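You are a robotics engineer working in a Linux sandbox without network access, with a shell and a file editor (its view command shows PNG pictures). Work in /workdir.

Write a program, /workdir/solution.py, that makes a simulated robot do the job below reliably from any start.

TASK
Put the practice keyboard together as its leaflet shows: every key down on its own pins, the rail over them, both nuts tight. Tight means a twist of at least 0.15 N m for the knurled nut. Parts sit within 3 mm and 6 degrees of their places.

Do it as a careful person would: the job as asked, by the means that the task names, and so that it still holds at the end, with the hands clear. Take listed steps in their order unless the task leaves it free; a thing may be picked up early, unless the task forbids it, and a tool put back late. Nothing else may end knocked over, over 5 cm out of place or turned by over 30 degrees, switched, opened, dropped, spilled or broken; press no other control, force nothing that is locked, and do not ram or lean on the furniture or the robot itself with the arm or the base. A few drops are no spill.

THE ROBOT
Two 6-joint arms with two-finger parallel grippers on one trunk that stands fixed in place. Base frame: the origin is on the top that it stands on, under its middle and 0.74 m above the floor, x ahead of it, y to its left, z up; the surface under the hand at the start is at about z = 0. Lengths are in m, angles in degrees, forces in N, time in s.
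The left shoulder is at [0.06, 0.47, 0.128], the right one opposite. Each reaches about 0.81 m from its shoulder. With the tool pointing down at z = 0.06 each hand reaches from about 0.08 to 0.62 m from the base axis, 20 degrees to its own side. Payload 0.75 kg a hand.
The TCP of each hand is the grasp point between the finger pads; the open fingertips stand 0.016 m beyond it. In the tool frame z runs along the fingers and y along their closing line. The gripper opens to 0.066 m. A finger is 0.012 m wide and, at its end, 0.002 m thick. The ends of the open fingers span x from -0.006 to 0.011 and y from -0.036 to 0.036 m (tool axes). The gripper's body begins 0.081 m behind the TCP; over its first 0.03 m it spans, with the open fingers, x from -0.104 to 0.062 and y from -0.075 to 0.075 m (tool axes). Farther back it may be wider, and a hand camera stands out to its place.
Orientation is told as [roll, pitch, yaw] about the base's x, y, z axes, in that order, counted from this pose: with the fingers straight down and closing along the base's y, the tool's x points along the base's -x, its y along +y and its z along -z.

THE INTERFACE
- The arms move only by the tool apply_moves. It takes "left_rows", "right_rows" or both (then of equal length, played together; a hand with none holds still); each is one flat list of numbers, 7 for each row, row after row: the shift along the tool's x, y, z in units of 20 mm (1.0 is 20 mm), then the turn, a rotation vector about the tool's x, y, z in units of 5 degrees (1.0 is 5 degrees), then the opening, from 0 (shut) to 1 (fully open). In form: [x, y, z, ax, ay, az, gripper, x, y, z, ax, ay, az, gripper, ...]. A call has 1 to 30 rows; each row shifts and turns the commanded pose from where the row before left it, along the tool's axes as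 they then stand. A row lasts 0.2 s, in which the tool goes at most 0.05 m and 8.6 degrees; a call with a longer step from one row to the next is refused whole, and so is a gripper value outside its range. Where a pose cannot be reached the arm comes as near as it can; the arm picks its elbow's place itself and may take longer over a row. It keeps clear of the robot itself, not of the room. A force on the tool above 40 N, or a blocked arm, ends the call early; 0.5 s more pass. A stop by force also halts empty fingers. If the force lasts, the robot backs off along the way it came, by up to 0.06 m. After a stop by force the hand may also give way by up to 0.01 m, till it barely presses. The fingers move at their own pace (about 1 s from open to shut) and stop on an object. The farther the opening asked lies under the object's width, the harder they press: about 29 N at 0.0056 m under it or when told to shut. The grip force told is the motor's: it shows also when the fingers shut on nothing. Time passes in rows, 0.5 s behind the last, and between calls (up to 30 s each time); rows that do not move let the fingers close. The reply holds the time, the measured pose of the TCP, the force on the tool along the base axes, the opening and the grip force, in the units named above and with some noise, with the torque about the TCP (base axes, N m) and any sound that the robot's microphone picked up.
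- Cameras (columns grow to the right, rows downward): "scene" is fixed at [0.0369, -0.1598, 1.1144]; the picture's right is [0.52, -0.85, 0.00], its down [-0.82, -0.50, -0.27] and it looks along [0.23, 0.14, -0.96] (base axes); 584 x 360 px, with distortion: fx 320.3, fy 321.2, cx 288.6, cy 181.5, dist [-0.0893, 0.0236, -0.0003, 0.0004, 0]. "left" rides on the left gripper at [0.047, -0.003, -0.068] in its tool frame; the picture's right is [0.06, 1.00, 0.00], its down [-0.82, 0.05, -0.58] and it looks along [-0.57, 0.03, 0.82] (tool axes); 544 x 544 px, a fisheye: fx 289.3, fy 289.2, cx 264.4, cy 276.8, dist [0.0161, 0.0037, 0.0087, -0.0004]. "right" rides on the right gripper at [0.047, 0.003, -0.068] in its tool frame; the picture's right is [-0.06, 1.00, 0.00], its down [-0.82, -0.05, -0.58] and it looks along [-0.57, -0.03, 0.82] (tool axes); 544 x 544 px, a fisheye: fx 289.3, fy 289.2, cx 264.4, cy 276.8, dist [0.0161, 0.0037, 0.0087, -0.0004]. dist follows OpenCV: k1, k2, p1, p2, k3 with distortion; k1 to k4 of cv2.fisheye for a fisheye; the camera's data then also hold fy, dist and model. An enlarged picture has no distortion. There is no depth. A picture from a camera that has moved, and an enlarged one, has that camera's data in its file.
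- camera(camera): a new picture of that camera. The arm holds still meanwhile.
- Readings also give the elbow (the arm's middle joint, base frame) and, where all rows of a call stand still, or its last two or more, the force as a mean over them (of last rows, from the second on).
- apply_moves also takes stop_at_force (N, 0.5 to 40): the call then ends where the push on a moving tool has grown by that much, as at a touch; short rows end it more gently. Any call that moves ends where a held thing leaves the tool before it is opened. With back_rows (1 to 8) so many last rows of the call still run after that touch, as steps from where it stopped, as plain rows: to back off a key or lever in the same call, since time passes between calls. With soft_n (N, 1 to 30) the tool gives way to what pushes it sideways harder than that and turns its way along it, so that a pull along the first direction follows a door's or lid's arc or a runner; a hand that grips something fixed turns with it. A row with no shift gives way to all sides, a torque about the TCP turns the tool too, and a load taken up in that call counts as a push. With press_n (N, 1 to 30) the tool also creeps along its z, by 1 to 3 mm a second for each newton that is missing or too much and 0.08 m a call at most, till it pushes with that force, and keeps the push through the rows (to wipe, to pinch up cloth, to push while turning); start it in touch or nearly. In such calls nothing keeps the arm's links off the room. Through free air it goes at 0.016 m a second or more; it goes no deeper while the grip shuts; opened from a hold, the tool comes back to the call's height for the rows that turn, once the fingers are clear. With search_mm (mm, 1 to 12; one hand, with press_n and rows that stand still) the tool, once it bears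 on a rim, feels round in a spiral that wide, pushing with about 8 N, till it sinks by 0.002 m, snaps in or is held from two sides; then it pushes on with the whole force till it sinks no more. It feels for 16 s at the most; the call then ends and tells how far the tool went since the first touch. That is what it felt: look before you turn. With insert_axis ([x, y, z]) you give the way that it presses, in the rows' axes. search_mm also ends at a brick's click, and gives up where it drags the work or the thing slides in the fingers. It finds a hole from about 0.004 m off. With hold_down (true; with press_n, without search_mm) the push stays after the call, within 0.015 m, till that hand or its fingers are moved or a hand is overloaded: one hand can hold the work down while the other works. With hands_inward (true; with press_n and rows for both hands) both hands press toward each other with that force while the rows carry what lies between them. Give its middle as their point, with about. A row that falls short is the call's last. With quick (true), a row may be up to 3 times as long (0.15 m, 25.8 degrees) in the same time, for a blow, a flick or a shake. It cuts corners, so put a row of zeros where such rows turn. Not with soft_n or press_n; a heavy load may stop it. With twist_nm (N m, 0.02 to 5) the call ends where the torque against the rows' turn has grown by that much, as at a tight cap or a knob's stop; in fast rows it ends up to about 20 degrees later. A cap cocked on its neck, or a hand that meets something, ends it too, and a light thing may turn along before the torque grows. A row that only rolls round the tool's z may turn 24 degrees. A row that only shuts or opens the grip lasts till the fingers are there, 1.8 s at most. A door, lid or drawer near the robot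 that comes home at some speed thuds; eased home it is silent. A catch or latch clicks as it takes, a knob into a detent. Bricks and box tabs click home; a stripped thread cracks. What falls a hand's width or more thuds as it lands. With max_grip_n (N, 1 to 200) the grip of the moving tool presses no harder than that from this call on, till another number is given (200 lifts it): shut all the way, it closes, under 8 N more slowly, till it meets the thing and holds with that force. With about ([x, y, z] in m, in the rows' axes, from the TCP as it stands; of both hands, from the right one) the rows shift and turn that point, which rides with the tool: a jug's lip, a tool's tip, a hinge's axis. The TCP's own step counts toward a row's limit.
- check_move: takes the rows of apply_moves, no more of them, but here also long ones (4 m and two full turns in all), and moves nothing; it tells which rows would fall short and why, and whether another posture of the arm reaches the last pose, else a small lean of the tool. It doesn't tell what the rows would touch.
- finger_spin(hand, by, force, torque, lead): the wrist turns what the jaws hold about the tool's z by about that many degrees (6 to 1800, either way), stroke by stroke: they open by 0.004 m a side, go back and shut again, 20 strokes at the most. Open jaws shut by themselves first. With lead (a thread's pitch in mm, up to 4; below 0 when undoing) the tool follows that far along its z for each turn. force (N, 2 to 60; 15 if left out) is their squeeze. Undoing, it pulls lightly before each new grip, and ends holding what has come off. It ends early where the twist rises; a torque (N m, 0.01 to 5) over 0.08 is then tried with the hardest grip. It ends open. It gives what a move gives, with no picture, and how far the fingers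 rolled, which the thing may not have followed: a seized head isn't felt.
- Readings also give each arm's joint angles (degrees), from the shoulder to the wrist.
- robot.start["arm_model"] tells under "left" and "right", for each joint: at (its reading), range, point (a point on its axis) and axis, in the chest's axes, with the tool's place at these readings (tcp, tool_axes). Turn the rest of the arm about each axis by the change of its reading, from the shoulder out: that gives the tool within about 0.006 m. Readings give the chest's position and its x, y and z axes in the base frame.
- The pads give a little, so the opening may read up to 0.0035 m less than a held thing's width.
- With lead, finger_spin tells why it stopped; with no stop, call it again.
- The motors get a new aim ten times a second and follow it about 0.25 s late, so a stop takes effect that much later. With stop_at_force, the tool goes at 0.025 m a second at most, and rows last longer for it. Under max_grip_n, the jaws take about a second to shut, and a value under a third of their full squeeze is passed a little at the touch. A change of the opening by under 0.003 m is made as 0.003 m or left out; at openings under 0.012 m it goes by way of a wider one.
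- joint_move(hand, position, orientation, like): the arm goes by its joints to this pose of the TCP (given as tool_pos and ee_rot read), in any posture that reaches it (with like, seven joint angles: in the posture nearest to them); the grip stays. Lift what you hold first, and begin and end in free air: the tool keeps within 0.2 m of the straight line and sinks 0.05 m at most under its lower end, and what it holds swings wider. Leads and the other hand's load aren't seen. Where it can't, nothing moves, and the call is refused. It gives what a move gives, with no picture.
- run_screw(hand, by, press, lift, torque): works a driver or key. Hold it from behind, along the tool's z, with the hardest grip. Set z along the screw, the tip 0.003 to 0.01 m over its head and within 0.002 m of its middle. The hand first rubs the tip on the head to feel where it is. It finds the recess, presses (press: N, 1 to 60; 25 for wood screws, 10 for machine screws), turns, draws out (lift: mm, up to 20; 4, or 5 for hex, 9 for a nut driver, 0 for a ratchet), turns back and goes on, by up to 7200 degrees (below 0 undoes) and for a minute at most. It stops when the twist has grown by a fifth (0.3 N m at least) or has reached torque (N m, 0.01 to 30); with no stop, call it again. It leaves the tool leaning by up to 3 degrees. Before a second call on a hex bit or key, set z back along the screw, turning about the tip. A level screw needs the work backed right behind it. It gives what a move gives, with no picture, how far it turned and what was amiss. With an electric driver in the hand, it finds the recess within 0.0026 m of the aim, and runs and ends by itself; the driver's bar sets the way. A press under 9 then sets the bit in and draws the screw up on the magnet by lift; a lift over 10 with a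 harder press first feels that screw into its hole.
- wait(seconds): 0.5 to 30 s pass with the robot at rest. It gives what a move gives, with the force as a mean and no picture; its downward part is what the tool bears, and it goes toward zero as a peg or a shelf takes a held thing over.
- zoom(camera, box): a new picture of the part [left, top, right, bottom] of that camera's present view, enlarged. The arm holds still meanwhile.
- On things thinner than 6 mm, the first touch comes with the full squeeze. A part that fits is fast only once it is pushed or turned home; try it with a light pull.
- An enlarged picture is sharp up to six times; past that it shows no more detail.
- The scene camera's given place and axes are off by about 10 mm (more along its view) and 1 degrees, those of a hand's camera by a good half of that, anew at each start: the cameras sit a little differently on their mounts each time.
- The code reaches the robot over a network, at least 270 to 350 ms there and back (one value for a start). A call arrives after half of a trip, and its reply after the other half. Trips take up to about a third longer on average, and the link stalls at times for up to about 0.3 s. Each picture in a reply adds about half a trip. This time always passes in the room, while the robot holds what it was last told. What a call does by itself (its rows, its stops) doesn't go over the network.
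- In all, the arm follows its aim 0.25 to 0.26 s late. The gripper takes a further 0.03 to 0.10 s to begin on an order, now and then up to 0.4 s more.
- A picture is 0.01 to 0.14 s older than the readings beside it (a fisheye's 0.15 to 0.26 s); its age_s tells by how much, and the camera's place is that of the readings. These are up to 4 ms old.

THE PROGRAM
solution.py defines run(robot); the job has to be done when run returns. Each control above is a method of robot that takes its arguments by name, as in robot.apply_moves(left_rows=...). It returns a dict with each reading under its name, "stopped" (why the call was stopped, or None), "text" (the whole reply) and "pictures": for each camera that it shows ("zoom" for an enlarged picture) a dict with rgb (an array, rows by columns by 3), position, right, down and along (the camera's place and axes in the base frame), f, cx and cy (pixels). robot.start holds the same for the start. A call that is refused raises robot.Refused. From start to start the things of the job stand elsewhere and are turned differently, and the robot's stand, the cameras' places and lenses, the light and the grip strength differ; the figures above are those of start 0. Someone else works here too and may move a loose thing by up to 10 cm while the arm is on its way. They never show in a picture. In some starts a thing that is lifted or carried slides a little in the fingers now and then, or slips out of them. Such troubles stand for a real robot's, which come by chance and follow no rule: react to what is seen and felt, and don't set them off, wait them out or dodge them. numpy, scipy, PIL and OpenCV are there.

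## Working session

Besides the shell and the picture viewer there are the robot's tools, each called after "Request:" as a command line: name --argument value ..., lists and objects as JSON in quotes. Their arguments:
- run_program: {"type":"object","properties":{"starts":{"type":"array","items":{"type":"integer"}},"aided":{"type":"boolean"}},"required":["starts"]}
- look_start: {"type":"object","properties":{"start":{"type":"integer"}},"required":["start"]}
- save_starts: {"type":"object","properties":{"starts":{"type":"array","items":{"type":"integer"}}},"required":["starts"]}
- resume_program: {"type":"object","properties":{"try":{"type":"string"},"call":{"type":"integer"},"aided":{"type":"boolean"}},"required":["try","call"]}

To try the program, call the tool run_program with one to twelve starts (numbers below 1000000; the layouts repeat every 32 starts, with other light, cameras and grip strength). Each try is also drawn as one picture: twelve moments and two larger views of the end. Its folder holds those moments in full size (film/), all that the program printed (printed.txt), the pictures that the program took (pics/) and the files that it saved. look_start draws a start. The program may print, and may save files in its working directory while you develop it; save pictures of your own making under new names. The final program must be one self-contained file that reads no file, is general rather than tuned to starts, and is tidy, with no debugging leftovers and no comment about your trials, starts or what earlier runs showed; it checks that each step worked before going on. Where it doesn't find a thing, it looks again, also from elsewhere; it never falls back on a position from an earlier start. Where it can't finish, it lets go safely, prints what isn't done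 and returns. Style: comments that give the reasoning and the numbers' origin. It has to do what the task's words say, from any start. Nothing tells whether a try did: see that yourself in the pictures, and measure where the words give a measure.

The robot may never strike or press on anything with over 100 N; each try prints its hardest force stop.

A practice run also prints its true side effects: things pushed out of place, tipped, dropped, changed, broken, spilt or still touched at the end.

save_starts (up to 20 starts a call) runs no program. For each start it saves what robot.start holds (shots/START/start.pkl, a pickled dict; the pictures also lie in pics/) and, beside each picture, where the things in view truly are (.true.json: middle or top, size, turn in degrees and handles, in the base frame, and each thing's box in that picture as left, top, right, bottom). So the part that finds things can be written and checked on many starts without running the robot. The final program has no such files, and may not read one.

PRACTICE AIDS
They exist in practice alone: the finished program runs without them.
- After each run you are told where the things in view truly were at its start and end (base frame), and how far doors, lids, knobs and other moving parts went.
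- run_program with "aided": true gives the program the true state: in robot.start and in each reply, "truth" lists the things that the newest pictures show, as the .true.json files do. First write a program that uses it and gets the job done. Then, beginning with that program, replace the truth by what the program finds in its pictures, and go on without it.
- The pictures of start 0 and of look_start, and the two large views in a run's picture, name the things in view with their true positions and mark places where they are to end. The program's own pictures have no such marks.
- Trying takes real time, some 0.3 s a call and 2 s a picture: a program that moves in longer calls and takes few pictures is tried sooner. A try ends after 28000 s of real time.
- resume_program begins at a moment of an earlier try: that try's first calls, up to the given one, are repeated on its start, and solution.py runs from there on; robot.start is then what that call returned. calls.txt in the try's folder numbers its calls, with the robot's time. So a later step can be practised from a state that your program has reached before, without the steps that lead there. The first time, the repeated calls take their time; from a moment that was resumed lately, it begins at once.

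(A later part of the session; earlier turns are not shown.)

Request:
run_program --starts '[1,2,3,4,12,13,18,8,11,14,16,28]' --aided true

```text
start 1: the program ran to its end; ended at 695 s after 296 calls; force stops 0; side effects: none; picture: runs/015_start1/film.png
truly, at the start (base frame, m): key bed middle [0.243, -0.01, 0.038], turned -179.0 degrees; red dot key middle [0.301, -0.297, 0.009], turned -86.0 degrees; sharp key middle [0.304, 0.205, 0.014], turned -84.0 degrees; orange dot key middle [0.284, 0.391, 0.009], turned -85.0 degrees; sharp key middle [0.35, -0.217, 0.014], turned -87.0 degrees; yellow dot key middle [0.3, 0.473, 0.009], turned 85.0 degrees; green dot key middle [0.299, -0.456, 0.009], turned -91.0 degrees; sharp key middle [0.441, -0.514, 0.014], turned 94.0 degrees; teal dot key middle [0.32, 0.143, 0.009], turned -90.0 degrees; sharp key middle [0.346, 0.325, 0.014], turned -72.0 degrees; blue dot key middle [0.304, -0.167, 0.009], turned -94.0 degrees; sharp key middle [0.469, -0.255, 0.014], turned 1.0 degrees; purple dot key middle [0.411, -0.395, 0.009], turned -91.0 degrees; pink dot key middle [0.241, 0.26, 0.009], turned -86.0 degrees; key stop rail middle [0.453, 0.303, 0.006], turned -89.0 degrees; knurled nut middle [0.468, -0.041, 0.007], turned -78.0 degrees
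truly, at the end (base frame, m): key bed middle [0.246, -0.009, 0.038], turned -178.0 degrees; red dot key middle [0.301, -0.297, 0.009], turned -86.0 degrees; sharp key middle [0.304, 0.205, 0.014], turned -84.0 degrees; orange dot key middle [0.284, 0.391, 0.009], turned -85.0 degrees; sharp key middle [0.35, -0.217, 0.014], turned -87.0 degrees; yellow dot key middle [0.3, 0.473, 0.009], turned 85.0 degrees; green dot key middle [0.299, -0.456, 0.009], turned -91.0 degrees; sharp key middle [0.441, -0.514, 0.014], turned 94.0 degrees; teal dot key middle [0.32, 0.143, 0.009], turned -90.0 degrees; sharp key middle [0.346, 0.325, 0.014], turned -72.0 degrees; blue dot key middle [0.304, -0.167, 0.009], turned -94.0 degrees; purple dot key middle [0.411, -0.395, 0.009], turned -91.0 degrees; pink dot key middle [0.241, 0.26, 0.009], turned -86.0 degrees; key stop rail middle [0.246, -0.04, 0.055], turned -178.0 degrees; knurled nut middle [0.355, -0.036, 0.068], turned -177.0 degrees; thumb nut middle [0.23, 0.535, 0.007], turned -90.0 degrees

start 2: the program ran to its end; ended at 877 s after 350 calls; force stops 0; side effects: none; picture: runs/015_start2/film.png
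truly, at the start (base frame, m): key bed middle [0.317, -0.204, 0.038], turned -89.0 degrees; red dot key middle [0.314, -0.487, 0.009], turned -86.0 degrees; sharp key middle [0.339, -0.007, 0.014], turned -92.0 degrees; orange dot key middle [0.423, 0.245, 0.009], turned -112.0 degrees; sharp key middle [0.321, -0.415, 0.014], turned -84.0 degrees; yellow dot key middle [0.253, 0.089, 0.009], turned -86.0 degrees; green dot key middle [0.342, -0.645, 0.009], turned -91.0 degrees; sharp key middle [0.387, -0.697, 0.014], turned -83.0 degrees; teal dot key middle [0.317, -0.048, 0.009], turned -93.0 degrees; sharp key middle [0.461, 0.114, 0.014], turned -99.0 degrees; blue dot key middle [0.282, -0.372, 0.009], turned -90.0 degrees; sharp key middle [0.323, -0.533, 0.014], turned -93.0 degrees; purple dot key middle [0.256, -0.588, 0.009], turned -84.0 degrees; pink dot key middle [0.302, 0.034, 0.009], turned -91.0 degrees; key stop rail middle [0.571, 0.038, 0.006], turned 11.0 degrees; knurled nut middle [0.471, -0.554, 0.007], turned -155.0 degrees
truly, at the end (base frame, m): key bed middle [0.311, -0.208, 0.038], turned -87.0 degrees; red dot key middle [0.314, -0.487, 0.009], turned -86.0 degrees; sharp key middle [0.339, -0.007, 0.014], turned -92.0 degrees; orange dot key middle [0.423, 0.245, 0.009], turned -112.0 degrees; sharp key middle [0.321, -0.415, 0.014], turned -84.0 degrees; yellow dot key middle [0.253, 0.089, 0.009], turned -86.0 degrees; green dot key middle [0.342, -0.645, 0.009], turned -91.0 degrees; sharp key middle [0.387, -0.697, 0.014], turned -83.0 degrees; teal dot key middle [0.317, -0.048, 0.009], turned -93.0 degrees; sharp key middle [0.461, 0.114, 0.014], turned -99.0 degrees; blue dot key middle [0.282, -0.372, 0.009], turned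 -90.0 degrees; sharp key middle [0.323, -0.533, 0.014], turned -93.0 degrees; purple dot key middle [0.256, -0.588, 0.009], turned -84.0 degrees; pink dot key middle [0.302, 0.034, 0.009], turned -91.0 degrees; key stop rail middle [0.292, -0.223, 0.019], turned -89.0 degrees; knurled nut middle [0.365, -0.097, 0.02], turned 2.0 degrees

start 3: the program ran to its end; ended at 433 s after 181 calls; force stops 0; side effects: none; picture: runs/015_start3/film.png
truly, at the start (base frame, m): key bed middle [0.325, -0.03, 0.038], turned -91.0 degrees; red dot key middle [0.303, -0.285, 0.009], turned -86.0 degrees; sharp key middle [0.345, 0.192, 0.014], turned -90.0 degrees; orange dot key middle [0.313, 0.428, 0.009], turned -79.0 degrees; sharp key middle [0.345, -0.242, 0.014], turned -90.0 degrees; yellow dot key middle [0.286, 0.287, 0.009], turned -90.0 degrees; green dot key middle [0.335, -0.44, 0.009], turned -85.0 degrees; sharp key middle [0.36, -0.489, 0.014], turned -91.0 degrees; teal dot key middle [0.341, 0.15, 0.009], turned -94.0 degrees; sharp key middle [0.311, 0.346, 0.014], turned -84.0 degrees; blue dot key middle [0.328, -0.189, 0.009], turned -88.0 degrees; sharp key middle [0.378, -0.34, 0.014], turned 86.0 degrees; purple dot key middle [0.308, -0.383, 0.009], turned -93.0 degrees; pink dot key middle [0.321, 0.231, 0.009], turned -92.0 degrees; key stop rail middle [0.502, 0.352, 0.006], turned -80.0 degrees; knurled nut middle [0.59, -0.284, 0.007], turned 59.0 degrees
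truly, at the end (base frame, m): key bed middle [0.326, -0.033, 0.038], turned -92.0 degrees; red dot key middle [0.303, -0.285, 0.009], turned -86.0 degrees; sharp key middle [0.345, 0.192, 0.014], turned -90.0 degrees; orange dot key middle [0.313, 0.428, 0.009], turned -79.0 degrees; sharp key middle [0.345, -0.242, 0.014], turned -90.0 degrees; yellow dot key middle [0.286, 0.287, 0.009], turned -90.0 degrees; green dot key middle [0.335, -0.44, 0.009], turned -85.0 degrees; sharp key middle [0.36, -0.489, 0.014], turned -91.0 degrees; teal dot key middle [0.341, 0.15, 0.009], turned -94.0 degrees; sharp key middle [0.311, 0.346, 0.014], turned -84.0 degrees; blue dot key middle [0.328, -0.189, 0.009], turned -88.0 degrees; sharp key middle [0.378, -0.341, 0.014], turned 85.0 degrees; purple dot key middle [0.308, -0.383, 0.009], turned -93.0 degrees; pink dot key middle [0.321, 0.231, 0.009], turned -92.0 degrees; key stop rail middle [0.357, -0.035, 0.055], turned -91.0 degrees; knurled nut middle [0.59, -0.284, 0.007], turned 59.0 degrees
Traceback (most recent call last):
  File "solution.py", line 1072, in run
    try: main(robot)
         ~~~~^^^^^^^
  File "solution.py", line 1179, in main
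    try: job.install(kind,seats); break
         ~~~~~~~~~~~^^^^^^^^^^^^
  File "solution.py", line 990, in install
    print(part.kind, arm.side, gs(grasp), 'goal' if lay_by is None else (lay_by[:2, 3], round(yaw_of(lay_by))), 't', arm.reply['t'])  # DBG
                     ^^^^^^^^
AttributeError: 'NoneType' object has no attribute 'side'

start 4: the program ran to its end; ended at 693 s after 299 calls; force stops 0; side effects: none; picture: runs/015_start4/film.png
truly, at the start (base frame, m): key bed middle [0.313, -0.02, 0.038], turned -92.0 degrees; red dot key middle [0.32, -0.278, 0.009], turned -90.0 degrees; sharp key middle [0.363, 0.197, 0.014], turned -90.0 degrees; orange dot key middle [0.344, 0.424, 0.009], turned 93.0 degrees; sharp key middle [0.331, -0.239, 0.014], turned -88.0 degrees; yellow dot key middle [0.311, 0.291, 0.009], turned -89.0 degrees; green dot key middle [0.33, -0.441, 0.009], turned -86.0 degrees; sharp key middle [0.36, -0.488, 0.014], turned -93.0 degrees; teal dot key middle [0.233, 0.156, 0.009], turned -88.0 degrees; sharp key middle [0.32, 0.343, 0.014], turned -94.0 degrees; blue dot key middle [0.274, -0.195, 0.009], turned -85.0 degrees; sharp key middle [0.39, -0.326, 0.014], turned -95.0 degrees; purple dot key middle [0.304, -0.384, 0.009], turned -97.0 degrees; pink dot key middle [0.295, 0.239, 0.009], turned -88.0 degrees; key stop rail middle [0.56, 0.31, 0.006], turned -134.0 degrees; knurled nut middle [0.479, -0.199, 0.007], turned 2.0 degrees
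truly, at the end (base frame, m): key bed middle [0.313, -0.024, 0.038], turned -92.0 degrees; red dot key middle [0.32, -0.278, 0.009], turned -90.0 degrees; sharp key middle [0.363, 0.197, 0.014], turned -90.0 degrees; orange dot key middle [0.344, 0.424, 0.009], turned 93.0 degrees; sharp key middle [0.331, -0.239, 0.014], turned -88.0 degrees; yellow dot key middle [0.311, 0.291, 0.009], turned -89.0 degrees; green dot key middle [0.33, -0.441, 0.009], turned -86.0 degrees; sharp key middle [0.36, -0.488, 0.014], turned -93.0 degrees; teal dot key middle [0.233, 0.156, 0.009], turned -88.0 degrees; sharp key middle [0.32, 0.343, 0.014], turned -94.0 degrees; blue dot key middle [0.274, -0.195, 0.009], turned -85.0 degrees; sharp key middle [0.39, -0.326, 0.014], turned -95.0 degrees; purple dot key middle [0.304, -0.384, 0.009], turned -97.0 degrees; pink dot key middle [0.295, 0.239, 0.009], turned -88.0 degrees; key stop rail middle [0.344, -0.026, 0.055], turned 88.0 degrees; knurled nut middle [0.348, 0.083, 0.068], turned -115.0 degrees

start 12: the program ran to its end; ended at 563 s after 230 calls; force stops 0; side effects: pk rail is still touched; picture: runs/015_start12/film.png
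truly, at the start (base frame, m): key bed middle [0.32, -0.12, 0.038], turned -83.0 degrees; red dot key middle [0.328, -0.391, 0.009], turned -94.0 degrees; sharp key middle [0.327, 0.089, 0.014], turned -90.0 degrees; orange dot key middle [0.328, 0.285, 0.009], turned -87.0 degrees; sharp key middle [0.345, -0.342, 0.014], turned -90.0 degrees; yellow dot key middle [0.322, 0.186, 0.009], turned -83.0 degrees; green dot key middle [0.262, -0.539, 0.009], turned -79.0 degrees; sharp key middle [0.352, -0.603, 0.014], turned -95.0 degrees; teal dot key middle [0.321, 0.053, 0.009], turned -91.0 degrees; sharp key middle [0.345, 0.238, 0.014], turned -90.0 degrees; blue dot key middle [0.25, -0.301, 0.009], turned -87.0 degrees; sharp key middle [0.345, -0.436, 0.014], turned -90.0 degrees; purple dot key middle [0.327, -0.476, 0.009], turned -89.0 degrees; pink dot key middle [0.32, 0.126, 0.009], turned -91.0 degrees; key stop rail middle [0.465, 0.182, 0.006], turned -92.0 degrees; knurled nut middle [0.435, -0.294, 0.007], turned 43.0 degrees
truly, at the end (base frame, m): key bed middle [0.318, -0.128, 0.038], turned -83.0 degrees; red dot key middle [0.328, -0.391, 0.009], turned -94.0 degrees; sharp key middle [0.327, 0.089, 0.014], turned -90.0 degrees; orange dot key middle [0.328, 0.285, 0.009], turned -87.0 degrees; sharp key middle [0.345, -0.342, 0.014], turned -90.0 degrees; yellow dot key middle [0.322, 0.186, 0.009], turned -83.0 degrees; green dot key middle [0.262, -0.539, 0.009], turned -79.0 degrees; sharp key middle [0.352, -0.603, 0.014], turned -95.0 degrees; teal dot key middle [0.321, 0.053, 0.009], turned -91.0 degrees; sharp key middle [0.345, 0.238, 0.014], turned -90.0 degrees; blue dot key middle [0.25, -0.301, 0.009], turned -87.0 degrees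; sharp key middle [0.345, -0.436, 0.014], turned -90.0 degrees; purple dot key middle [0.327, -0.476, 0.009], turned -89.0 degrees; pink dot key middle [0.32, 0.126, 0.009], turned -91.0 degrees; key stop rail middle [0.347, -0.124, 0.098], turned -84.0 degrees; knurled nut middle [0.478, -0.362, 0.007], turned -103.0 degrees
Traceback (most recent call last):
  File "solution.py", line 1072, in run
    try: main(robot)
         ~~~~^^^^^^^
  File "solution.py", line 1179, in main
    try: job.install(kind,seats); break
         ~~~~~~~~~~~^^^^^^^^^^^^
  File "solution.py", line 997, in install
    return self.fit_on(arm, part, grasp, held, seat)
           ~~~~~~~~~~~^^^^^^^^^^^^^^^^^^^^^^^^^^^^^^
  File "solution.py", line 1127, in fit_on
    else: raise RuntimeError('never on')
          ^^^^^^^^^^^^^^^^^^^^^^^^^^^^^^
RuntimeError: never on

start 13: the program ran to its end; ended at 881 s after 360 calls; force stops 0; side effects: none; picture: runs/015_start13/film.png
truly, at the start (base frame, m): key bed middle [0.321, -0.022, 0.038], turned -88.0 degrees; red dot key middle [0.314, -0.285, 0.009], turned -86.0 degrees; sharp key middle [0.345, 0.192, 0.014], turned -90.0 degrees; orange dot key middle [0.428, 0.443, 0.009], turned -103.0 degrees; sharp key middle [0.369, -0.236, 0.014], turned -88.0 degrees; yellow dot key middle [0.268, 0.276, 0.009], turned -90.0 degrees; green dot key middle [0.33, -0.445, 0.009], turned -87.0 degrees; sharp key middle [0.352, -0.492, 0.014], turned 96.0 degrees; teal dot key middle [0.323, 0.141, 0.009], turned -83.0 degrees; sharp key middle [0.305, 0.33, 0.014], turned -103.0 degrees; blue dot key middle [0.341, -0.187, 0.009], turned -97.0 degrees; sharp key middle [0.363, -0.34, 0.014], turned -87.0 degrees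; purple dot key middle [0.328, -0.385, 0.009], turned -94.0 degrees; pink dot key middle [0.319, 0.232, 0.009], turned -90.0 degrees; key stop rail middle [0.57, 0.275, 0.006], turned 169.0 degrees; knurled nut middle [0.586, -0.326, 0.007], turned 144.0 degrees
truly, at the end (base frame, m): key bed middle [0.327, -0.024, 0.038], turned -87.0 degrees; red dot key middle [0.314, -0.285, 0.009], turned -86.0 degrees; sharp key middle [0.345, 0.192, 0.014], turned -90.0 degrees; orange dot key middle [0.428, 0.443, 0.009], turned -103.0 degrees; sharp key middle [0.369, -0.236, 0.014], turned -88.0 degrees; yellow dot key middle [0.268, 0.276, 0.009], turned -90.0 degrees; green dot key middle [0.33, -0.445, 0.009], turned -87.0 degrees; sharp key middle [0.352, -0.492, 0.014], turned 96.0 degrees; teal dot key middle [0.323, 0.141, 0.009], turned -83.0 degrees; sharp key middle [0.305, 0.33, 0.014], turned -103.0 degrees; blue dot key middle [0.341, -0.187, 0.009], turned -97.0 degrees; sharp key middle [0.363, -0.34, 0.014], turned -87.0 degrees; purple dot key middle [0.328, -0.385, 0.009], turned -94.0 degrees; pink dot key middle [0.319, 0.232, 0.009], turned -90.0 degrees; key stop rail middle [0.357, -0.022, 0.055], turned 93.0 degrees; knurled nut middle [0.363, -0.13, 0.068], turned -94.0 degrees

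start 18: the program ran to its end; ended at 509 s after 230 calls; force stops 0; side effects: none; picture: runs/015_start18/film.png
truly, at the start (base frame, m): key bed middle [0.286, -0.122, 0.038], turned -89.0 degrees; red dot key middle [0.311, -0.393, 0.009], turned -90.0 degrees; sharp key middle [0.272, 0.083, 0.014], turned -86.0 degrees; orange dot key middle [0.214, 0.337, 0.009], turned -73.0 degrees; sharp key middle [0.269, -0.337, 0.014], turned -96.0 degrees; yellow dot key middle [0.326, 0.222, 0.009], turned -97.0 degrees; green dot key middle [0.289, -0.535, 0.009], turned -89.0 degrees; sharp key middle [0.254, -0.587, 0.014], turned -77.0 degrees; teal dot key middle [0.298, 0.039, 0.009], turned -88.0 degrees; sharp key middle [0.603, 0.176, 0.014], turned 34.0 degrees; blue dot key middle [0.311, -0.288, 0.009], turned -90.0 degrees; sharp key middle [0.277, -0.465, 0.014], turned -62.0 degrees; purple dot key middle [0.522, -0.518, 0.009], turned 35.0 degrees; pink dot key middle [0.293, 0.148, 0.009], turned -79.0 degrees; key stop rail middle [0.477, 0.171, 0.006], turned -91.0 degrees; knurled nut middle [0.571, -0.387, 0.007], turned 102.0 degrees
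truly, at the end (base frame, m): key bed middle [0.286, -0.122, 0.038], turned -89.0 degrees; red dot key middle [0.311, -0.393, 0.009], turned -90.0 degrees; sharp key middle [0.272, 0.083, 0.014], turned -86.0 degrees; orange dot key middle [0.214, 0.337, 0.009], turned -73.0 degrees; sharp key middle [0.269, -0.337, 0.014], turned -96.0 degrees; yellow dot key middle [0.326, 0.222, 0.009], turned -97.0 degrees; green dot key middle [0.289, -0.535, 0.009], turned -89.0 degrees; sharp key middle [0.254, -0.587, 0.014], turned -77.0 degrees; teal dot key middle [0.298, 0.039, 0.009], turned -88.0 degrees; sharp key middle [0.603, 0.176, 0.014], turned 34.0 degrees; blue dot key middle [0.311, -0.288, 0.009], turned -90.0 degrees; sharp key middle [0.277, -0.465, 0.014], turned -62.0 degrees; purple dot key middle [0.522, -0.518, 0.009], turned 35.0 degrees; pink dot key middle [0.293, 0.148, 0.009], turned -79.0 degrees; key stop rail middle [0.318, -0.123, 0.055], turned -89.0 degrees; knurled nut middle [0.316, -0.014, 0.073], turned -97.0 degrees
Traceback (most recent call last):
  File "solution.py", line 1072, in run
    try: main(robot)
         ~~~~^^^^^^^
  File "solution.py", line 1179, in main
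    try: job.install(kind,seats); break
         ~~~~~~~~~~~^^^^^^^^^^^^
  File "solution.py", line 990, in install
    print(part.kind, arm.side, gs(grasp), 'goal' if lay_by is None else (lay_by[:2, 3], round(yaw_of(lay_by))), 't', arm.reply['t'])  # DBG
                     ^^^^^^^^
AttributeError: 'NoneType' object has no attribute 'side'

start 8: the program ran to its end; ended at 777 s after 285 calls; force stops 0; side effects: none; picture: runs/015_start8/film.png
truly, at the start (base frame, m): key bed middle [0.317, -0.027, 0.038], turned -97.0 degrees; red dot key middle [0.312, -0.295, 0.009], turned -92.0 degrees; sharp key middle [0.294, 0.192, 0.014], turned -93.0 degrees; orange dot key middle [0.273, 0.393, 0.009], turned -88.0 degrees; sharp key middle [0.268, -0.236, 0.014], turned -94.0 degrees; yellow dot key middle [0.333, 0.309, 0.009], turned -90.0 degrees; green dot key middle [0.336, -0.429, 0.009], turned -85.0 degrees; sharp key middle [0.442, -0.49, 0.014], turned -82.0 degrees; teal dot key middle [0.298, 0.136, 0.009], turned -92.0 degrees; sharp key middle [0.278, 0.345, 0.014], turned 92.0 degrees; blue dot key middle [0.32, -0.193, 0.009], turned -90.0 degrees; sharp key middle [0.341, -0.341, 0.014], turned -87.0 degrees; purple dot key middle [0.274, -0.38, 0.009], turned -91.0 degrees; pink dot key middle [0.327, 0.234, 0.009], turned -91.0 degrees; key stop rail middle [0.55, 0.369, 0.006], turned -125.0 degrees; knurled nut middle [0.488, -0.363, 0.007], turned 117.0 degrees
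truly, at the end (base frame, m): key bed middle [0.319, -0.027, 0.038], turned -97.0 degrees; red dot key middle [0.312, -0.295, 0.009], turned -92.0 degrees; sharp key middle [0.294, 0.192, 0.014], turned -93.0 degrees; orange dot key middle [0.273, 0.393, 0.009], turned -88.0 degrees; sharp key middle [0.268, -0.236, 0.014], turned -94.0 degrees; yellow dot key middle [0.333, 0.309, 0.009], turned -90.0 degrees; green dot key middle [0.336, -0.429, 0.009], turned -85.0 degrees; sharp key middle [0.442, -0.49, 0.014], turned -82.0 degrees; teal dot key middle [0.298, 0.136, 0.009], turned -92.0 degrees; sharp key middle [0.278, 0.345, 0.014], turned 92.0 degrees; blue dot key middle [0.32, -0.193, 0.009], turned -90.0 degrees; sharp key middle [0.341, -0.341, 0.014], turned -87.0 degrees; purple dot key middle [0.274, -0.38, 0.009], turned -91.0 degrees; pink dot key middle [0.327, 0.234, 0.009], turned -91.0 degrees; key stop rail middle [0.296, -0.018, 0.02], turned 83.0 degrees; knurled nut middle [0.363, 0.076, 0.068], turned -89.0 degrees

start 11: the program ran to its end; ended at 573 s after 223 calls; force stops 0; side effects: none; picture: runs/015_start11/film.png
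truly, at the start (base frame, m): key bed middle [0.3, -0.233, 0.038], turned -3.0 degrees; red dot key middle [0.305, -0.488, 0.009], turned -86.0 degrees; sharp key middle [0.331, -0.01, 0.014], turned -92.0 degrees; orange dot key middle [0.292, 0.196, 0.009], turned 84.0 degrees; sharp key middle [0.345, -0.442, 0.014], turned -90.0 degrees; yellow dot key middle [0.3, 0.083, 0.009], turned -90.0 degrees; green dot key middle [0.254, -0.638, 0.009], turned -89.0 degrees; sharp key middle [0.378, -0.688, 0.014], turned -102.0 degrees; teal dot key middle [0.299, -0.053, 0.009], turned -88.0 degrees; sharp key middle [0.454, 0.143, 0.014], turned -92.0 degrees; blue dot key middle [0.324, -0.404, 0.009], turned -93.0 degrees; sharp key middle [0.328, -0.534, 0.014], turned -88.0 degrees; purple dot key middle [0.264, -0.578, 0.009], turned -94.0 degrees; pink dot key middle [0.281, 0.033, 0.009], turned 93.0 degrees; key stop rail middle [0.467, -0.031, 0.006], turned -90.0 degrees; knurled nut middle [0.478, -0.555, 0.007], turned -73.0 degrees
truly, at the end (base frame, m): key bed middle [0.293, -0.243, 0.038], turned 0.0 degrees; red dot key middle [0.305, -0.488, 0.009], turned -86.0 degrees; sharp key middle [0.331, -0.01, 0.014], turned -92.0 degrees; orange dot key middle [0.292, 0.196, 0.009], turned 84.0 degrees; sharp key middle [0.345, -0.442, 0.014], turned -90.0 degrees; yellow dot key middle [0.3, 0.083, 0.009], turned -90.0 degrees; green dot key middle [0.254, -0.638, 0.009], turned -89.0 degrees; sharp key middle [0.378, -0.688, 0.014], turned -102.0 degrees; teal dot key middle [0.299, -0.053, 0.009], turned -88.0 degrees; sharp key middle [0.454, 0.143, 0.014], turned -92.0 degrees; blue dot key middle [0.324, -0.404, 0.009], turned -93.0 degrees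; sharp key middle [0.328, -0.534, 0.014], turned -88.0 degrees; purple dot key middle [0.264, -0.578, 0.009], turned -94.0 degrees; pink dot key middle [0.281, 0.033, 0.009], turned 93.0 degrees; key stop rail middle [0.294, -0.211, 0.055], turned 0.0 degrees; knurled nut middle [0.107, -0.237, 0.012], turned 170.0 degrees

start 14: the program ran to its end; ended at 699 s after 277 calls; force stops 0; side effects: none; picture: runs/015_start14/film.png
truly, at the start (base frame, m): key bed middle [0.329, -0.027, 0.038], turned -92.0 degrees; red dot key middle [0.293, -0.297, 0.009], turned -90.0 degrees; sharp key middle [0.333, 0.186, 0.014], turned -85.0 degrees; orange dot key middle [0.285, 0.423, 0.009], turned 69.0 degrees; sharp key middle [0.303, -0.258, 0.014], turned -86.0 degrees; yellow dot key middle [0.299, 0.287, 0.009], turned -81.0 degrees; green dot key middle [0.357, -0.449, 0.009], turned -93.0 degrees; sharp key middle [0.333, -0.497, 0.014], turned 88.0 degrees; teal dot key middle [0.3, 0.134, 0.009], turned -85.0 degrees; sharp key middle [0.345, 0.338, 0.014], turned -90.0 degrees; blue dot key middle [0.3, -0.204, 0.009], turned -88.0 degrees; sharp key middle [0.345, -0.336, 0.014], turned -90.0 degrees; purple dot key middle [0.338, -0.377, 0.009], turned -94.0 degrees; pink dot key middle [0.319, 0.232, 0.009], turned -90.0 degrees; key stop rail middle [0.456, 0.279, 0.006], turned -90.0 degrees; knurled nut middle [0.446, -0.299, 0.007], turned -1.0 degrees
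truly, at the end (base frame, m): key bed middle [0.327, -0.023, 0.038], turned -89.0 degrees; red dot key middle [0.293, -0.297, 0.009], turned -90.0 degrees; sharp key middle [0.333, 0.186, 0.014], turned -85.0 degrees; orange dot key middle [0.285, 0.423, 0.009], turned 69.0 degrees; sharp key middle [0.303, -0.258, 0.014], turned -86.0 degrees; yellow dot key middle [0.299, 0.287, 0.009], turned -81.0 degrees; green dot key middle [0.357, -0.449, 0.009], turned -93.0 degrees; sharp key middle [0.333, -0.497, 0.014], turned 88.0 degrees; teal dot key middle [0.3, 0.134, 0.009], turned -85.0 degrees; sharp key middle [0.345, 0.338, 0.014], turned -90.0 degrees; blue dot key middle [0.3, -0.204, 0.009], turned -88.0 degrees; sharp key middle [0.345, -0.336, 0.014], turned -90.0 degrees; purple dot key middle [0.338, -0.377, 0.009], turned -94.0 degrees; pink dot key middle [0.319, 0.232, 0.009], turned -90.0 degrees; key stop rail middle [0.358, -0.024, 0.055], turned -89.0 degrees; knurled nut middle [0.357, 0.085, 0.068], turned -93.0 degrees

start 16: the program ran to its end; ended at 710 s after 275 calls; force stops 0; side effects: none; picture: runs/015_start16/film.png
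truly, at the start (base frame, m): key bed middle [0.366, -0.223, 0.038], turned -89.0 degrees; red dot key middle [0.303, -0.5, 0.009], turned -90.0 degrees; sharp key middle [0.326, -0.015, 0.014], turned 89.0 degrees; orange dot key middle [0.271, 0.246, 0.009], turned -75.0 degrees; sharp key middle [0.345, -0.442, 0.014], turned -90.0 degrees; yellow dot key middle [0.288, 0.078, 0.009], turned -90.0 degrees; green dot key middle [0.228, -0.657, 0.009], turned -86.0 degrees; sharp key middle [0.514, -0.497, 0.014], turned -91.0 degrees; teal dot key middle [0.332, -0.057, 0.009], turned -92.0 degrees; sharp key middle [0.349, 0.164, 0.014], turned -90.0 degrees; blue dot key middle [0.273, -0.398, 0.009], turned -96.0 degrees; sharp key middle [0.352, -0.54, 0.014], turned -89.0 degrees; purple dot key middle [0.24, -0.587, 0.009], turned -93.0 degrees; pink dot key middle [0.313, 0.028, 0.009], turned -94.0 degrees; key stop rail middle [0.571, 0.118, 0.006], turned 122.0 degrees; knurled nut middle [0.484, -0.645, 0.007], turned 119.0 degrees
truly, at the end (base frame, m): key bed middle [0.36, -0.226, 0.038], turned -91.0 degrees; red dot key middle [0.303, -0.5, 0.009], turned -90.0 degrees; sharp key middle [0.326, -0.015, 0.014], turned 89.0 degrees; orange dot key middle [0.271, 0.246, 0.009], turned -75.0 degrees; sharp key middle [0.345, -0.442, 0.014], turned -90.0 degrees; yellow dot key middle [0.288, 0.078, 0.009], turned -90.0 degrees; green dot key middle [0.228, -0.657, 0.009], turned -86.0 degrees; sharp key middle [0.514, -0.497, 0.014], turned -91.0 degrees; teal dot key middle [0.332, -0.057, 0.009], turned -92.0 degrees; sharp key middle [0.349, 0.164, 0.014], turned -90.0 degrees; blue dot key middle [0.273, -0.398, 0.009], turned -96.0 degrees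; sharp key middle [0.352, -0.54, 0.014], turned -89.0 degrees; purple dot key middle [0.24, -0.587, 0.009], turned -93.0 degrees; pink dot key middle [0.313, 0.028, 0.009], turned -94.0 degrees; key stop rail middle [0.392, -0.226, 0.055], turned -91.0 degrees; knurled nut middle [0.392, -0.119, 0.068], turned -107.0 degrees

start 28: the program ran to its end; ended at 574 s after 231 calls; force stops 0; side effects: none; picture: runs/015_start28/film.png
truly, at the start (base frame, m): key bed middle [0.323, -0.017, 0.038], turned -8.0 degrees; red dot key middle [0.272, -0.3, 0.009], turned -82.0 degrees; sharp key middle [0.336, 0.202, 0.014], turned -87.0 degrees; orange dot key middle [0.402, 0.455, 0.009], turned -98.0 degrees; sharp key middle [0.285, -0.245, 0.014], turned 86.0 degrees; yellow dot key middle [0.215, 0.3, 0.009], turned -90.0 degrees; green dot key middle [0.332, -0.435, 0.009], turned -92.0 degrees; sharp key middle [0.322, -0.476, 0.014], turned -88.0 degrees; teal dot key middle [0.306, 0.15, 0.009], turned -88.0 degrees; sharp key middle [0.333, 0.377, 0.014], turned -86.0 degrees; blue dot key middle [0.329, -0.195, 0.009], turned -95.0 degrees; sharp key middle [0.583, -0.354, 0.014], turned -174.0 degrees; purple dot key middle [0.288, -0.373, 0.009], turned -99.0 degrees; pink dot key middle [0.233, 0.248, 0.009], turned -95.0 degrees; key stop rail middle [0.468, 0.257, 0.006], turned -95.0 degrees; knurled nut middle [0.418, -0.253, 0.007], turned 28.0 degrees
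truly, at the end (base frame, m): key bed middle [0.323, -0.016, 0.038], turned -7.0 degrees; red dot key middle [0.272, -0.3, 0.009], turned -82.0 degrees; sharp key middle [0.336, 0.202, 0.014], turned -87.0 degrees; orange dot key middle [0.402, 0.455, 0.009], turned -98.0 degrees; sharp key middle [0.285, -0.245, 0.014], turned 86.0 degrees; yellow dot key middle [0.215, 0.3, 0.009], turned -90.0 degrees; green dot key middle [0.332, -0.435, 0.009], turned -92.0 degrees; sharp key middle [0.322, -0.476, 0.014], turned -88.0 degrees; teal dot key middle [0.306, 0.15, 0.009], turned -88.0 degrees; sharp key middle [0.333, 0.377, 0.014], turned -86.0 degrees; blue dot key middle [0.329, -0.195, 0.009], turned -95.0 degrees; sharp key middle [0.583, -0.354, 0.014], turned -174.0 degrees; purple dot key middle [0.288, -0.373, 0.009], turned -99.0 degrees; pink dot key middle [0.233, 0.248, 0.009], turned -95.0 degrees; key stop rail middle [0.327, 0.014, 0.055], turned -7.0 degrees; knurled nut middle [0.219, 0.028, 0.074], turned -113.0 degrees
```

```bash
cd /workdir; for s in 1 2 3 4 12 13 18 8 11 14 16 28; do echo "== $s $(grep VARIANT runs/015_start$s/log.txt)"; grep -E "RESULT|TROUBLE|strokes of" runs/015_start$s/log.txt | sed 's/ RESULT //' | tr '\n' ';'; echo; done
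```

```text
== 1 VARIANT [0, 1]
rail 0 0 True 9.7;rail 0 1 True 26.1;rail 0 2 True 10.2;rail 0 3 True 9.8;rail 0 4 True 13.0;nut 0 0 True 3.2; strokes of 310;
== 2 VARIANT [0, 0]
TROUBLE the arm was stopped: stopped in row 6 (right hand): the held thing left the tool; the commanded pose is now the measured one;rail 0 0 True 46.0;rail 0 1 False 26.2;rail 0 2 False 26.2;rail 0 3 True 29.7;rail 0 4 False 26.3;rail 0 5 True 29.6;nut 0 0 True 22.9; strokes of 310;
== 3 VARIANT [0, 0]
rail 0 0 True 9.8;rail 0 1 True 9.7;rail 0 2 True 22.8;rail 0 3 True 9.8;rail 0 4 True 16.3;TROUBLE the arm was stopped: stopped in row 7 (right hand): the held thing left the tool; the commanded pose is now the measured one;
== 4 VARIANT [0, 2]
rail 0 0 True 9.6;rail 0 1 True 15.9;rail 0 2 True 9.6;rail 0 3 True 9.5;rail 0 4 True 19.1;nut 0 0 True 3.2; strokes of 310;
== 12 VARIANT [0, 0]
rail 0 0 True 6.5;rail 0 1 False 22.9;rail 0 2 True 39.0;rail 0 3 False 45.7;rail 0 4 False 22.7;rail 0 5 False 22.7;rail 0 6 False 22.6;
== 13 VARIANT [0, 1]
TROUBLE not where it was;rail 0 0 True 9.7;rail 0 1 True 9.7;rail 0 2 True 9.7;rail 0 3 True 39.4;rail 0 4 True 9.7;nut 0 0 True 6.5; strokes of 310;nut 0 0 True 6.6; strokes of 310;
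== 18 VARIANT [0, 2]
rail 0 0 True 6.4;rail 0 1 True 9.6;rail 0 2 True 6.5;rail 0 3 True 9.6;rail 0 4 True 9.6;nut 0 0 True 3.2; strokes of 310;
== 8 VARIANT [1, 1]
rail 1 0 True 28.1;rail 1 1 True 38.5;rail 1 2 True 25.6;rail 1 3 True 35.3;rail 1 4 True 27.9;nut 1 0 True 5.9; strokes of 310;
== 11 VARIANT [1, 0]
rail 1 0 True 10.4;rail 1 1 True 19.8;rail 1 2 True 24.3;rail 1 3 True 15.1;rail 1 4 True 15.4;nut 1 0 True 17.7; strokes of 310;TROUBLE not where it was;TROUBLE not where it was;TROUBLE not where it was;
== 14 VARIANT [1, 1]
rail 1 0 True 4.6;rail 1 1 True 17.0;rail 1 2 True 7.8;rail 1 3 True 19.0;rail 1 4 True 11.4;nut 1 0 True 17.7; strokes of 310;
== 16 VARIANT [1, 2]
rail 1 0 True 18.8;rail 1 1 True 23.1;rail 1 2 True 9.4;rail 1 3 True 8.7;rail 1 4 True 19.3;nut 1 0 True 17.7; strokes of 310;
== 28 VARIANT [1, 0]
rail 1 0 True 18.8;rail 1 1 True 11.2;rail 1 2 True 9.9;rail 1 3 True 16.5;rail 1 4 True 9.2;nut 1 0 True 17.6; strokes of 310;
```

```bash
cd /workdir && grep -v "^feet" runs/015_start4/log.txt | cut -c1-230 | sed -n '5,60p'; echo ......; grep -A60 "nut right" runs/015_start4/log.txt | cut -c1-260 | head -70
```

```text
rail left 0/90/-10/0 goal t 188.4
  sight 30 0.81 [-0.09 -0.36 -1.12 -0.52  0.   -0.51]
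  sight 31 0.86 [-0.03 -0.3  -0.25 -0.03  0.    0.07]
  down [ 0.86 -0.85  1.22 -0.23 -0.35  0.09]
  width 20.9 22
  held 32 0.93 [-0.37  0.02  1.11  0.7  -0.02 -0.22]
  vs grasp [-0.36  0.88 -0.1   0.93  0.33 -0.32]
  held 33 0.63 [-0.1   0.01  0.1   0.04 -0.01  0.01]
  bed 33 0.79 [-0.25 -0.17 -0.01 -0.11  0.05 -0.04]
  off [22.85 -1.65 57.35 -0.24  0.66  0.07] [('key bed', [0.313, -0.02, 0.038], 0, -92.0), ('key sto', [0.321, -0.02, 0.113], 1, 88.0)]
  held 34 0.63 [-0.    0.02  0.21 -0.12  0.    0.07]
  bed 34 0.78 [-0.16  0.1   0.08 -0.14  0.04 -0.07]
  off [-0.39 -0.21 32.61 -0.46  0.39 -0.27] [('key bed', [0.313, -0.02, 0.038], 0, -92.0), ('key sto', [0.344, -0.022, 0.088], 1, 88.0)]
 TRY 0 [-0. -0.  0.] [-0.16  0.57 20.56]
   rub 0 0 [-0.41  0.14 14.7 ] [-6.2, 13.4, -2.9] [('key sto', [0.345, -0.022, 0.07], 1, 88.0)]
   rub 1 0 [-0.32  0.12  9.72] [-7.7, 13.7, -1.2] [('key sto', [0.345, -0.022, 0.066], 1, 88.0)]
   rub 2 0 [-0.08  0.71  5.05] [-7.8, 13.7, 0.4] [('key sto', [0.345, -0.022, 0.061], 1, 88.0)]
 RESULT rail 0 0 True 9.6
  held 35 0.39 [ 0.04  0.01  0.26  0.55  0.01 -0.03]
  bed 35 0.73 [-0.    0.46  0.32 -0.17  0.04 -0.07]
  off [-0.51  0.3  -0.67  0.02 -0.42  0.21] [('key bed', [0.313, -0.02, 0.038], 0, -92.0), ('key sto', [0.345, -0.022, 0.055], 1, 88.0)]
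  held 36 0.56 [ 0.05  0.    0.12  0.22 -0.   -0.06]
  bed 36 0.78 [-0.16  0.13  0.13 -0.18  0.03 -0.12]
  off [ 1.67  2.89 33.22 -0.16 -0.64  0.23] [('key bed', [0.313, -0.02, 0.038], 0, -92.0), ('key sto', [0.343, -0.025, 0.089], 1, 88.0)]
  held 37 0.59 [-0.05  0.   -0.06 -0.05 -0.    0.02]
  bed 37 0.79 [-0.18  0.02 -0.03 -0.19  0.03 -0.14]
  off [-0.92 -0.77 24.85 -1.02  0.22 -0.15] [('key bed', [0.313, -0.02, 0.038], 0, -92.0), ('key sto', [0.345, -0.022, 0.08], 1, 88.0)]
 TRY 1 [ 1.07 -0.47 -0.14] [ 0.83 -1.12 25.34]
   rub 0 0 [ 4.85  0.21 25.33] [-6.5, 9.8, 0.7] [('key sto', [0.345, -0.027, 0.081], 0, 88.0)]
   rub 1 1 [ 0.06  0.77 21.88] [-10.5, 16.2, -0.4] [('key sto', [0.345, -0.022, 0.078], 1, 88.0)]
   rub 2 0 [-0.03  1.   16.14] [-9.2, 15.2, -2.6] [('key sto', [0.345, -0.023, 0.072], 1, 88.0)]
   rub 3 0 [ 0.37  0.94 11.39] [-7.6, 15.0, -1.9] [('key sto', [0.345, -0.023, 0.067], 1, 88.0)]
   rub 4 0 [0.48 0.82 5.77] [-8.3, 15.0, -1.6] [('key sto', [0.345, -0.023, 0.062], 1, 88.0)]
 RESULT rail 0 1 True 15.9
  held 38 0.47 [ 0.14 -0.    0.37  0.55  0.01 -0.03]
  bed 38 0.73 [ 0.    0.48  0.06 -0.19  0.05 -0.17]
  off [ 0.35  0.56 -0.58 -0.   -0.55  0.13] [('key bed', [0.314, -0.021, 0.038], 0, -92.0), ('key sto', [0.345, -0.023, 0.055], 1, 88.0)]
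  held 39 0.55 [-0.13  0.   -0.    0.29 -0.03  0.05]
  bed 39 0.77 [ 0.27  0.59  0.32 -0.19  0.04 -0.23]
  off [ 2.29  3.   35.87 -0.07 -0.72  0.18] [('key bed', [0.314, -0.021, 0.038], 0, -92.0), ('key sto', [0.342, -0.026, 0.092], 1, 88.0)]
  held 40 0.57 [-0.07  0.01 -0.08 -0.01 -0.01  0.07]
  bed 40 0.81 [ 0.6   0.54  0.07 -0.2   0.03 -0.29]
  off [-0.97 -0.92 25.87 -0.96  0.28 -0.41] [('key bed', [0.314, -0.021, 0.038], 0, -92.0), ('key sto', [0.346, -0.022, 0.082], 1, 87.0)]
 TRY 2 [-0.2   0.58 -0.28] [-0.69 -0.01 19.2 ]
   rub 0 0 [-0.04  0.16 16.2 ] [-7.9, 16.0, -0.5] [('key sto', [0.345, -0.023, 0.072], 1, 87.0)]
   rub 1 0 [ 0.65  0.84 13.5 ] [-8.2, 14.1, -1.0] [('key sto', [0.346, -0.024, 0.069], 0, 88.0)]
   rub 2 0 [0.76 0.32 8.9 ] [-8.7, 14.5, -2.2] [('key sto', [0.345, -0.024, 0.065], 1, 87.0)]
 RESULT rail 0 2 True 9.6
  held 41 0.46 [ 0.1   0.    0.17  0.7   0.01 -0.08]
  bed 41 0.81 [ 0.6   0.92  0.12 -0.22  0.05 -0.31]
  off [-0.3   0.7   0.83  0.08 -0.57  0.04] [('key bed', [0.314, -0.022, 0.038], 0, -92.0), ('key sto', [0.346, -0.024, 0.057], 1, 88.0)]
  held 42 0.61 [0.02 0.01 0.15 0.07 0.02 0.02]
  bed 42 0.84 [ 0.96  0.87  0.16 -0.23  0.04 -0.36]
  off [ 4.22  3.61 36.61  0.29 -0.73  0.17] [('key bed', [0.314, -0.022, 0.038], 0, -92.0), ('key sto', [0.341, -0.027, 0.092], 1, 88.0)]
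  held 43 0.62 [-0.05  0.   -0.07  0.02  0.    0.  ]
  bed 43 0.78 [ 1.22  0.74  0.04 -0.22  0.03 -0.43]
......
nut right 0/180/20/0 (array([144.11, -52.22]), 136) t 126.6
  sight 49 1.00 [ 0.09 -0.13 -0.63 -0.01 -0.01 -0.  ]
  sight 50 0.98 [-0.01  0.29 -0.45 -0.02 -0.   -0.  ]
  down [-0.22  0.76  1.46 -0.09 -0.17  0.24]
  width 24.0 25
  held 51 0.61 [-2.16  0.01 -0.07 -0.09 10.13 -0.01]
  vs grasp [-1.95  0.02 -1.53  0.02 10.31 -0.24]
  held 52 0.75 [ 0.11  0.34 -0.36  0.09 -0.04 -0.  ]
nut left 0/60/0/0 goal t 409.6
  sight 53 0.58 [ 1.39 -0.33 -0.49  0.    0.03  0.01]
  sight 54 0.56 [-0.04 -0.15 -0.48 -0.05  0.    0.  ]
  down [-1.46 -0.96  1.41  0.11  0.37  0.16]
  width 22.3 25
  held 55 0.60 [ 0.35  1.38  0.8  -0.17 -0.13  0.  ]
  vs grasp [ 1.13  2.73 -0.6  -0.27 -0.5  -0.16]
  held 56 0.64 [ 0.09 -0.02 -0.03  0.14  0.2  -0.  ]
  bed 56 0.62 [ 0.09 -0.1   0.58  0.23 -0.06 -0.02]
  off [  2.36 -26.06  44.56   0.1    0.21  -0.73] [('key bed', [0.315, -0.023, 0.038], 0, -92.0), ('knurled', [0.323, 0.083, 0.114], 1, -99.0)]
  held 57 0.70 [-0.   -0.03  0.02  0.04  0.03  0.  ]
  bed 57 0.37 [-0.05 -0.14  0.45  0.22 -0.06 -0.02]
  off [ 1.72 -3.13 19.68 -0.68 -0.14 -0.04] [('key bed', [0.315, -0.023, 0.038], 0, -92.0), ('knurled', [0.346, 0.082, 0.09], 0, -98.0)]
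 TRY 0 [0. 0. 0.] [ 0.76 -0.42 11.95]
   rub 0 0 [0.02 0.11 8.2 ] [-4.1, 7.5, -1.2] [('knurled', [0.35, 0.083, 0.078], 1, -98.0)]
 RESULT nut 0 0 True 3.2
  held 58 0.78 [ 1.52  2.94 -2.36  4.97 -2.69 -0.02]
  bed 58 0.38 [-0.23 -0.63  0.2   0.22 -0.06  0.12]
  off [ 1.53  3.52  1.64  4.98 -2.64 -0.03] [('key bed', [0.314, -0.023, 0.038], 0, -92.0), ('knurled', [0.349, 0.084, 0.074], 0, -98.0)]
  bed 59 0.50 [-0.21 -0.44  0.26 -0.37  0.19  0.  ]
 strokes of 310
  bed 60 0.69 [-0.66 -0.22  0.11 -0.11 -0.17  0.19]
   gripped 520.8 q6 -153.2 cmd -153.1 w 22.6 14.6 tz 0.03 None [-0.02  0.15  7.58] [('key bed', [0.314, -0.023, 0.038], 0, -92.0), ('knurled', [0.349, 0.084, 0.074], 0, -100.0)]
   stroke 0 525.1 q6 146.5 cmd 146.8 w 22.4 14.3 tz 0.08 None [-0.13  0.04  6.61] [('key bed', [0.314, -0.023, 0.038], 0, -92.0), ('knurled', [0.349, 0.084, 0.073], 0, -40.0)]
  bed 61 0.61 [-0.98  0.17  0.47 -0.13 -0.17  0.45]
   gripped 534.6 q6 -152.9 cmd -153.1 w 24.1 13.6 tz 0.01 None [0.14 0.32 6.34] [('key bed', [0.314, -0.023, 0.038], 0, -92.0), ('knurled', [0.349, 0.084, 0.073], 0, -40.0)]
   stroke 1 539.8 q6 146.5 cmd 146.9 w 24.0 13.8 tz 0.03 None [-0.57 -0.94  4.84] [('key bed', [0.314, -0.023, 0.038], 0, -92.0), ('knurled', [0.349, 0.084, 0.072], 0, 18.0)]
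  bed 62 0.67 [ 0.03  0.09  0.49 -0.1  -0.09  0.  ]
   gripped 549.4 q6 -153.1 cmd -153.2 w 24.0 13.3 tz 0.02 None [ 0.25 -0.73  7.87] [('key bed', [0.314, -0.023, 0.038], 0, -92.0), ('knurled', [0.349, 0.084, 0.072], 0, 18.0)]
   stroke 2 554.2 q6 146.6 cmd 146.9 w 22.4 13.9 tz 0.06 None [-0.07 -1.07  5.8 ] [('key bed', [0.314, -0.023, 0.038], 0, -92.0), ('knurled', [0.349, 0.084, 0.072], 0, 93.0)]
  bed 63 0.69 [ 0.2  -0.09  0.53 -0.17 -0.02 -0.03]
   gripped 562.2 q6 -153.2 cmd -153.2 w 24.0 14.6 tz 0.01 None [-0.09  0.19  5.27] [('key bed', [0.314, -0.023, 0.038], 0, -92.0), ('knurled', [0.349, 0.084, 0.072], 0, 93.0)]
   stroke 3 567.8 q6 146.4 cmd 146.9 w 24.0 13.2 tz 0.03 None [-0.24 -0.89  3.73] [('key bed', [0.314, -0.023, 0.038], 0, -92.0), ('knurled', [0.349, 0.084, 0.071], 0, 151.0)]
  bed 64 0.70 [ 0.63 -0.17  0.43 -0.14 -0.03 -0.17]
   gripped 577.6 q6 -152.9 cmd -153.1 w 24.1 14.5 tz -0.01 None [-0.07  0.96  7.27] [('key bed', [0.314, -0.023, 0.038], 0, -92.0), ('knurled', [0.349, 0.084, 0.071], 0, 151.0)]
   stroke 4 582.8 q6 146.3 cmd 146.8 w 22.4 13.7 tz 0.05 None [ 0.87 -0.6   5.64] [('key bed', [0.314, -0.023, 0.038], 0, -92.0), ('knurled', [0.349, 0.084, 0.07], 0, -132.0)]
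  bed 65 0.70 [ 0.39  0.33  0.28 -0.1   0.01  0.18]
   gripped 594.4 q6 -153.0 cmd -153.3 w 24.0 13.9 tz 0.04 None [0.23 0.43 5.93] [('key bed', [0.314, -0.023, 0.038], 0, -92.0), ('knurled', [0.349, 0.084, 0.07], 0, -132.0)]
   stroke 5 600.6 q6 146.6 cmd 146.8 w 24.0 13.6 tz 0.06 None [-0.08  0.19  4.23] [('key bed', [0.314, -0.023, 0.038], 0, -92.0), ('knurled', [0.349, 0.084, 0.069], 0, -72.0)]
  bed 66 0.72 [ 0.24 -0.47  0.26 -0.14  0.07 -0.3 ]
   gripped 610.5 q6 -153.4 cmd -153.5 w 24.0 14.1 tz -0.02 None [0.03 0.34 6.48] [('key bed', [0.314, -0.023, 0.038], 0, -92.0), ('knurled', [0.349, 0.084, 0.069], 0, -71.0)]
   stroke 6 616.1 q6 146.3 cmd 146.8 w 22.4 14.3 tz 0.03 None [1.52 0.16 3.77] [('key bed', [0.314, -0.022, 0.038], 0, -92.0), ('knurled', [0.349, 0.084, 0.068], 0, 4.0)]
  bed 67 0.69 [-0.21 -0.25  0.04 -0.17  0.15 -0.04]
   gripped 623.9 q6 -153.1 cmd -153.4 w 24.1 14.2 tz 0.06 None [0.23 0.06 6.63] [('key bed', [0.314, -0.022, 0.038], 0, -92.0), ('knurled', [0.349, 0.084, 0.068], 0, 4.0)]
   stroke 7 629.8 q6 75.0 cmd 75.0 w 0.0 24.6 tz 0.0 stopped in row 13 (left hand): the held thing left the tool; the commanded pose is now the measured one [11.84  9.27  7.87] [('key bed', [0.313, -0.024, 0.038], 0, -92.0), ('knurled', [0.348, 0.083, 0.068], 
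  bed 68 0.71 [ 1.42 -0.38  0.01 -0.14  0.22  0.01]
   gripped hard 651.7 q6 -153.4 cmd -153.5 w 22.1 31.3 tz 0.0 None [-0.63  2.15 -0.54] [('key bed', [0.313, -0.024, 0.038], 0, -92.0), ('knurled', [0.348, 0.083, 0.068], 0, -102.0)]
   step 652.6 q6 -153.2 cmd -151.5 w 22.1 31.3 tz 0.21 None [-0.57  2.07 -0.56] [('key bed', [0.313, -0.024, 0.038], 0, -92.0), ('knurled', [0.348, 0.083, 0.068], 0, -102.0)]
   step 653.6 q6 -151.4 cmd -149.5 w 22.3 31.0 tz 0.31 None [-0.6   2.05 -0.58] [('key bed', [0.313, -0.024, 0.038], 0, -92.0), ('knurled', [0.348, 0.083, 0.068], 0, -103.0)]
   step 654.6 q6 -149.7 cmd -147.5 w 22.3 31.3 tz 0.37 None [-0.47  2.17 -0.66] [('key bed', [0.313, -0.024, 0.038], 0, -92.0), ('knurled', [0.348, 0.083, 0.068], 0, -104.0)]
   step 655.6 q6 -147.8 cmd -145.5 w 22.3 30.6 tz 0.37 None [-0.4   2.16 -0.68] [('key bed', [0.313, -0.024, 0.038], 0, -92.0), ('knurled', [0.348, 0.083, 0.068], 0, -106.0)]
   step 656.6 q6 -146.0 cmd -143.5 w 22.3 31.2 tz 0.38 None [-0.36  2.14 -0.65] [('key bed', [0.313, -0.024, 0.038], 0, -92.0), ('knurled', [0.348, 0.083, 0.068], 0, -107.0)]
   step 657.6 q6 -143.9 cmd -141.5 w 22.3 30.9 tz 0.42 None [-0.33  2.05 -0.7 ] [('key bed', [0.313, -0.024, 0.038], 0, -92.0), ('knurled', [0.348, 0.083, 0.068], 0, -109.0)]
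```

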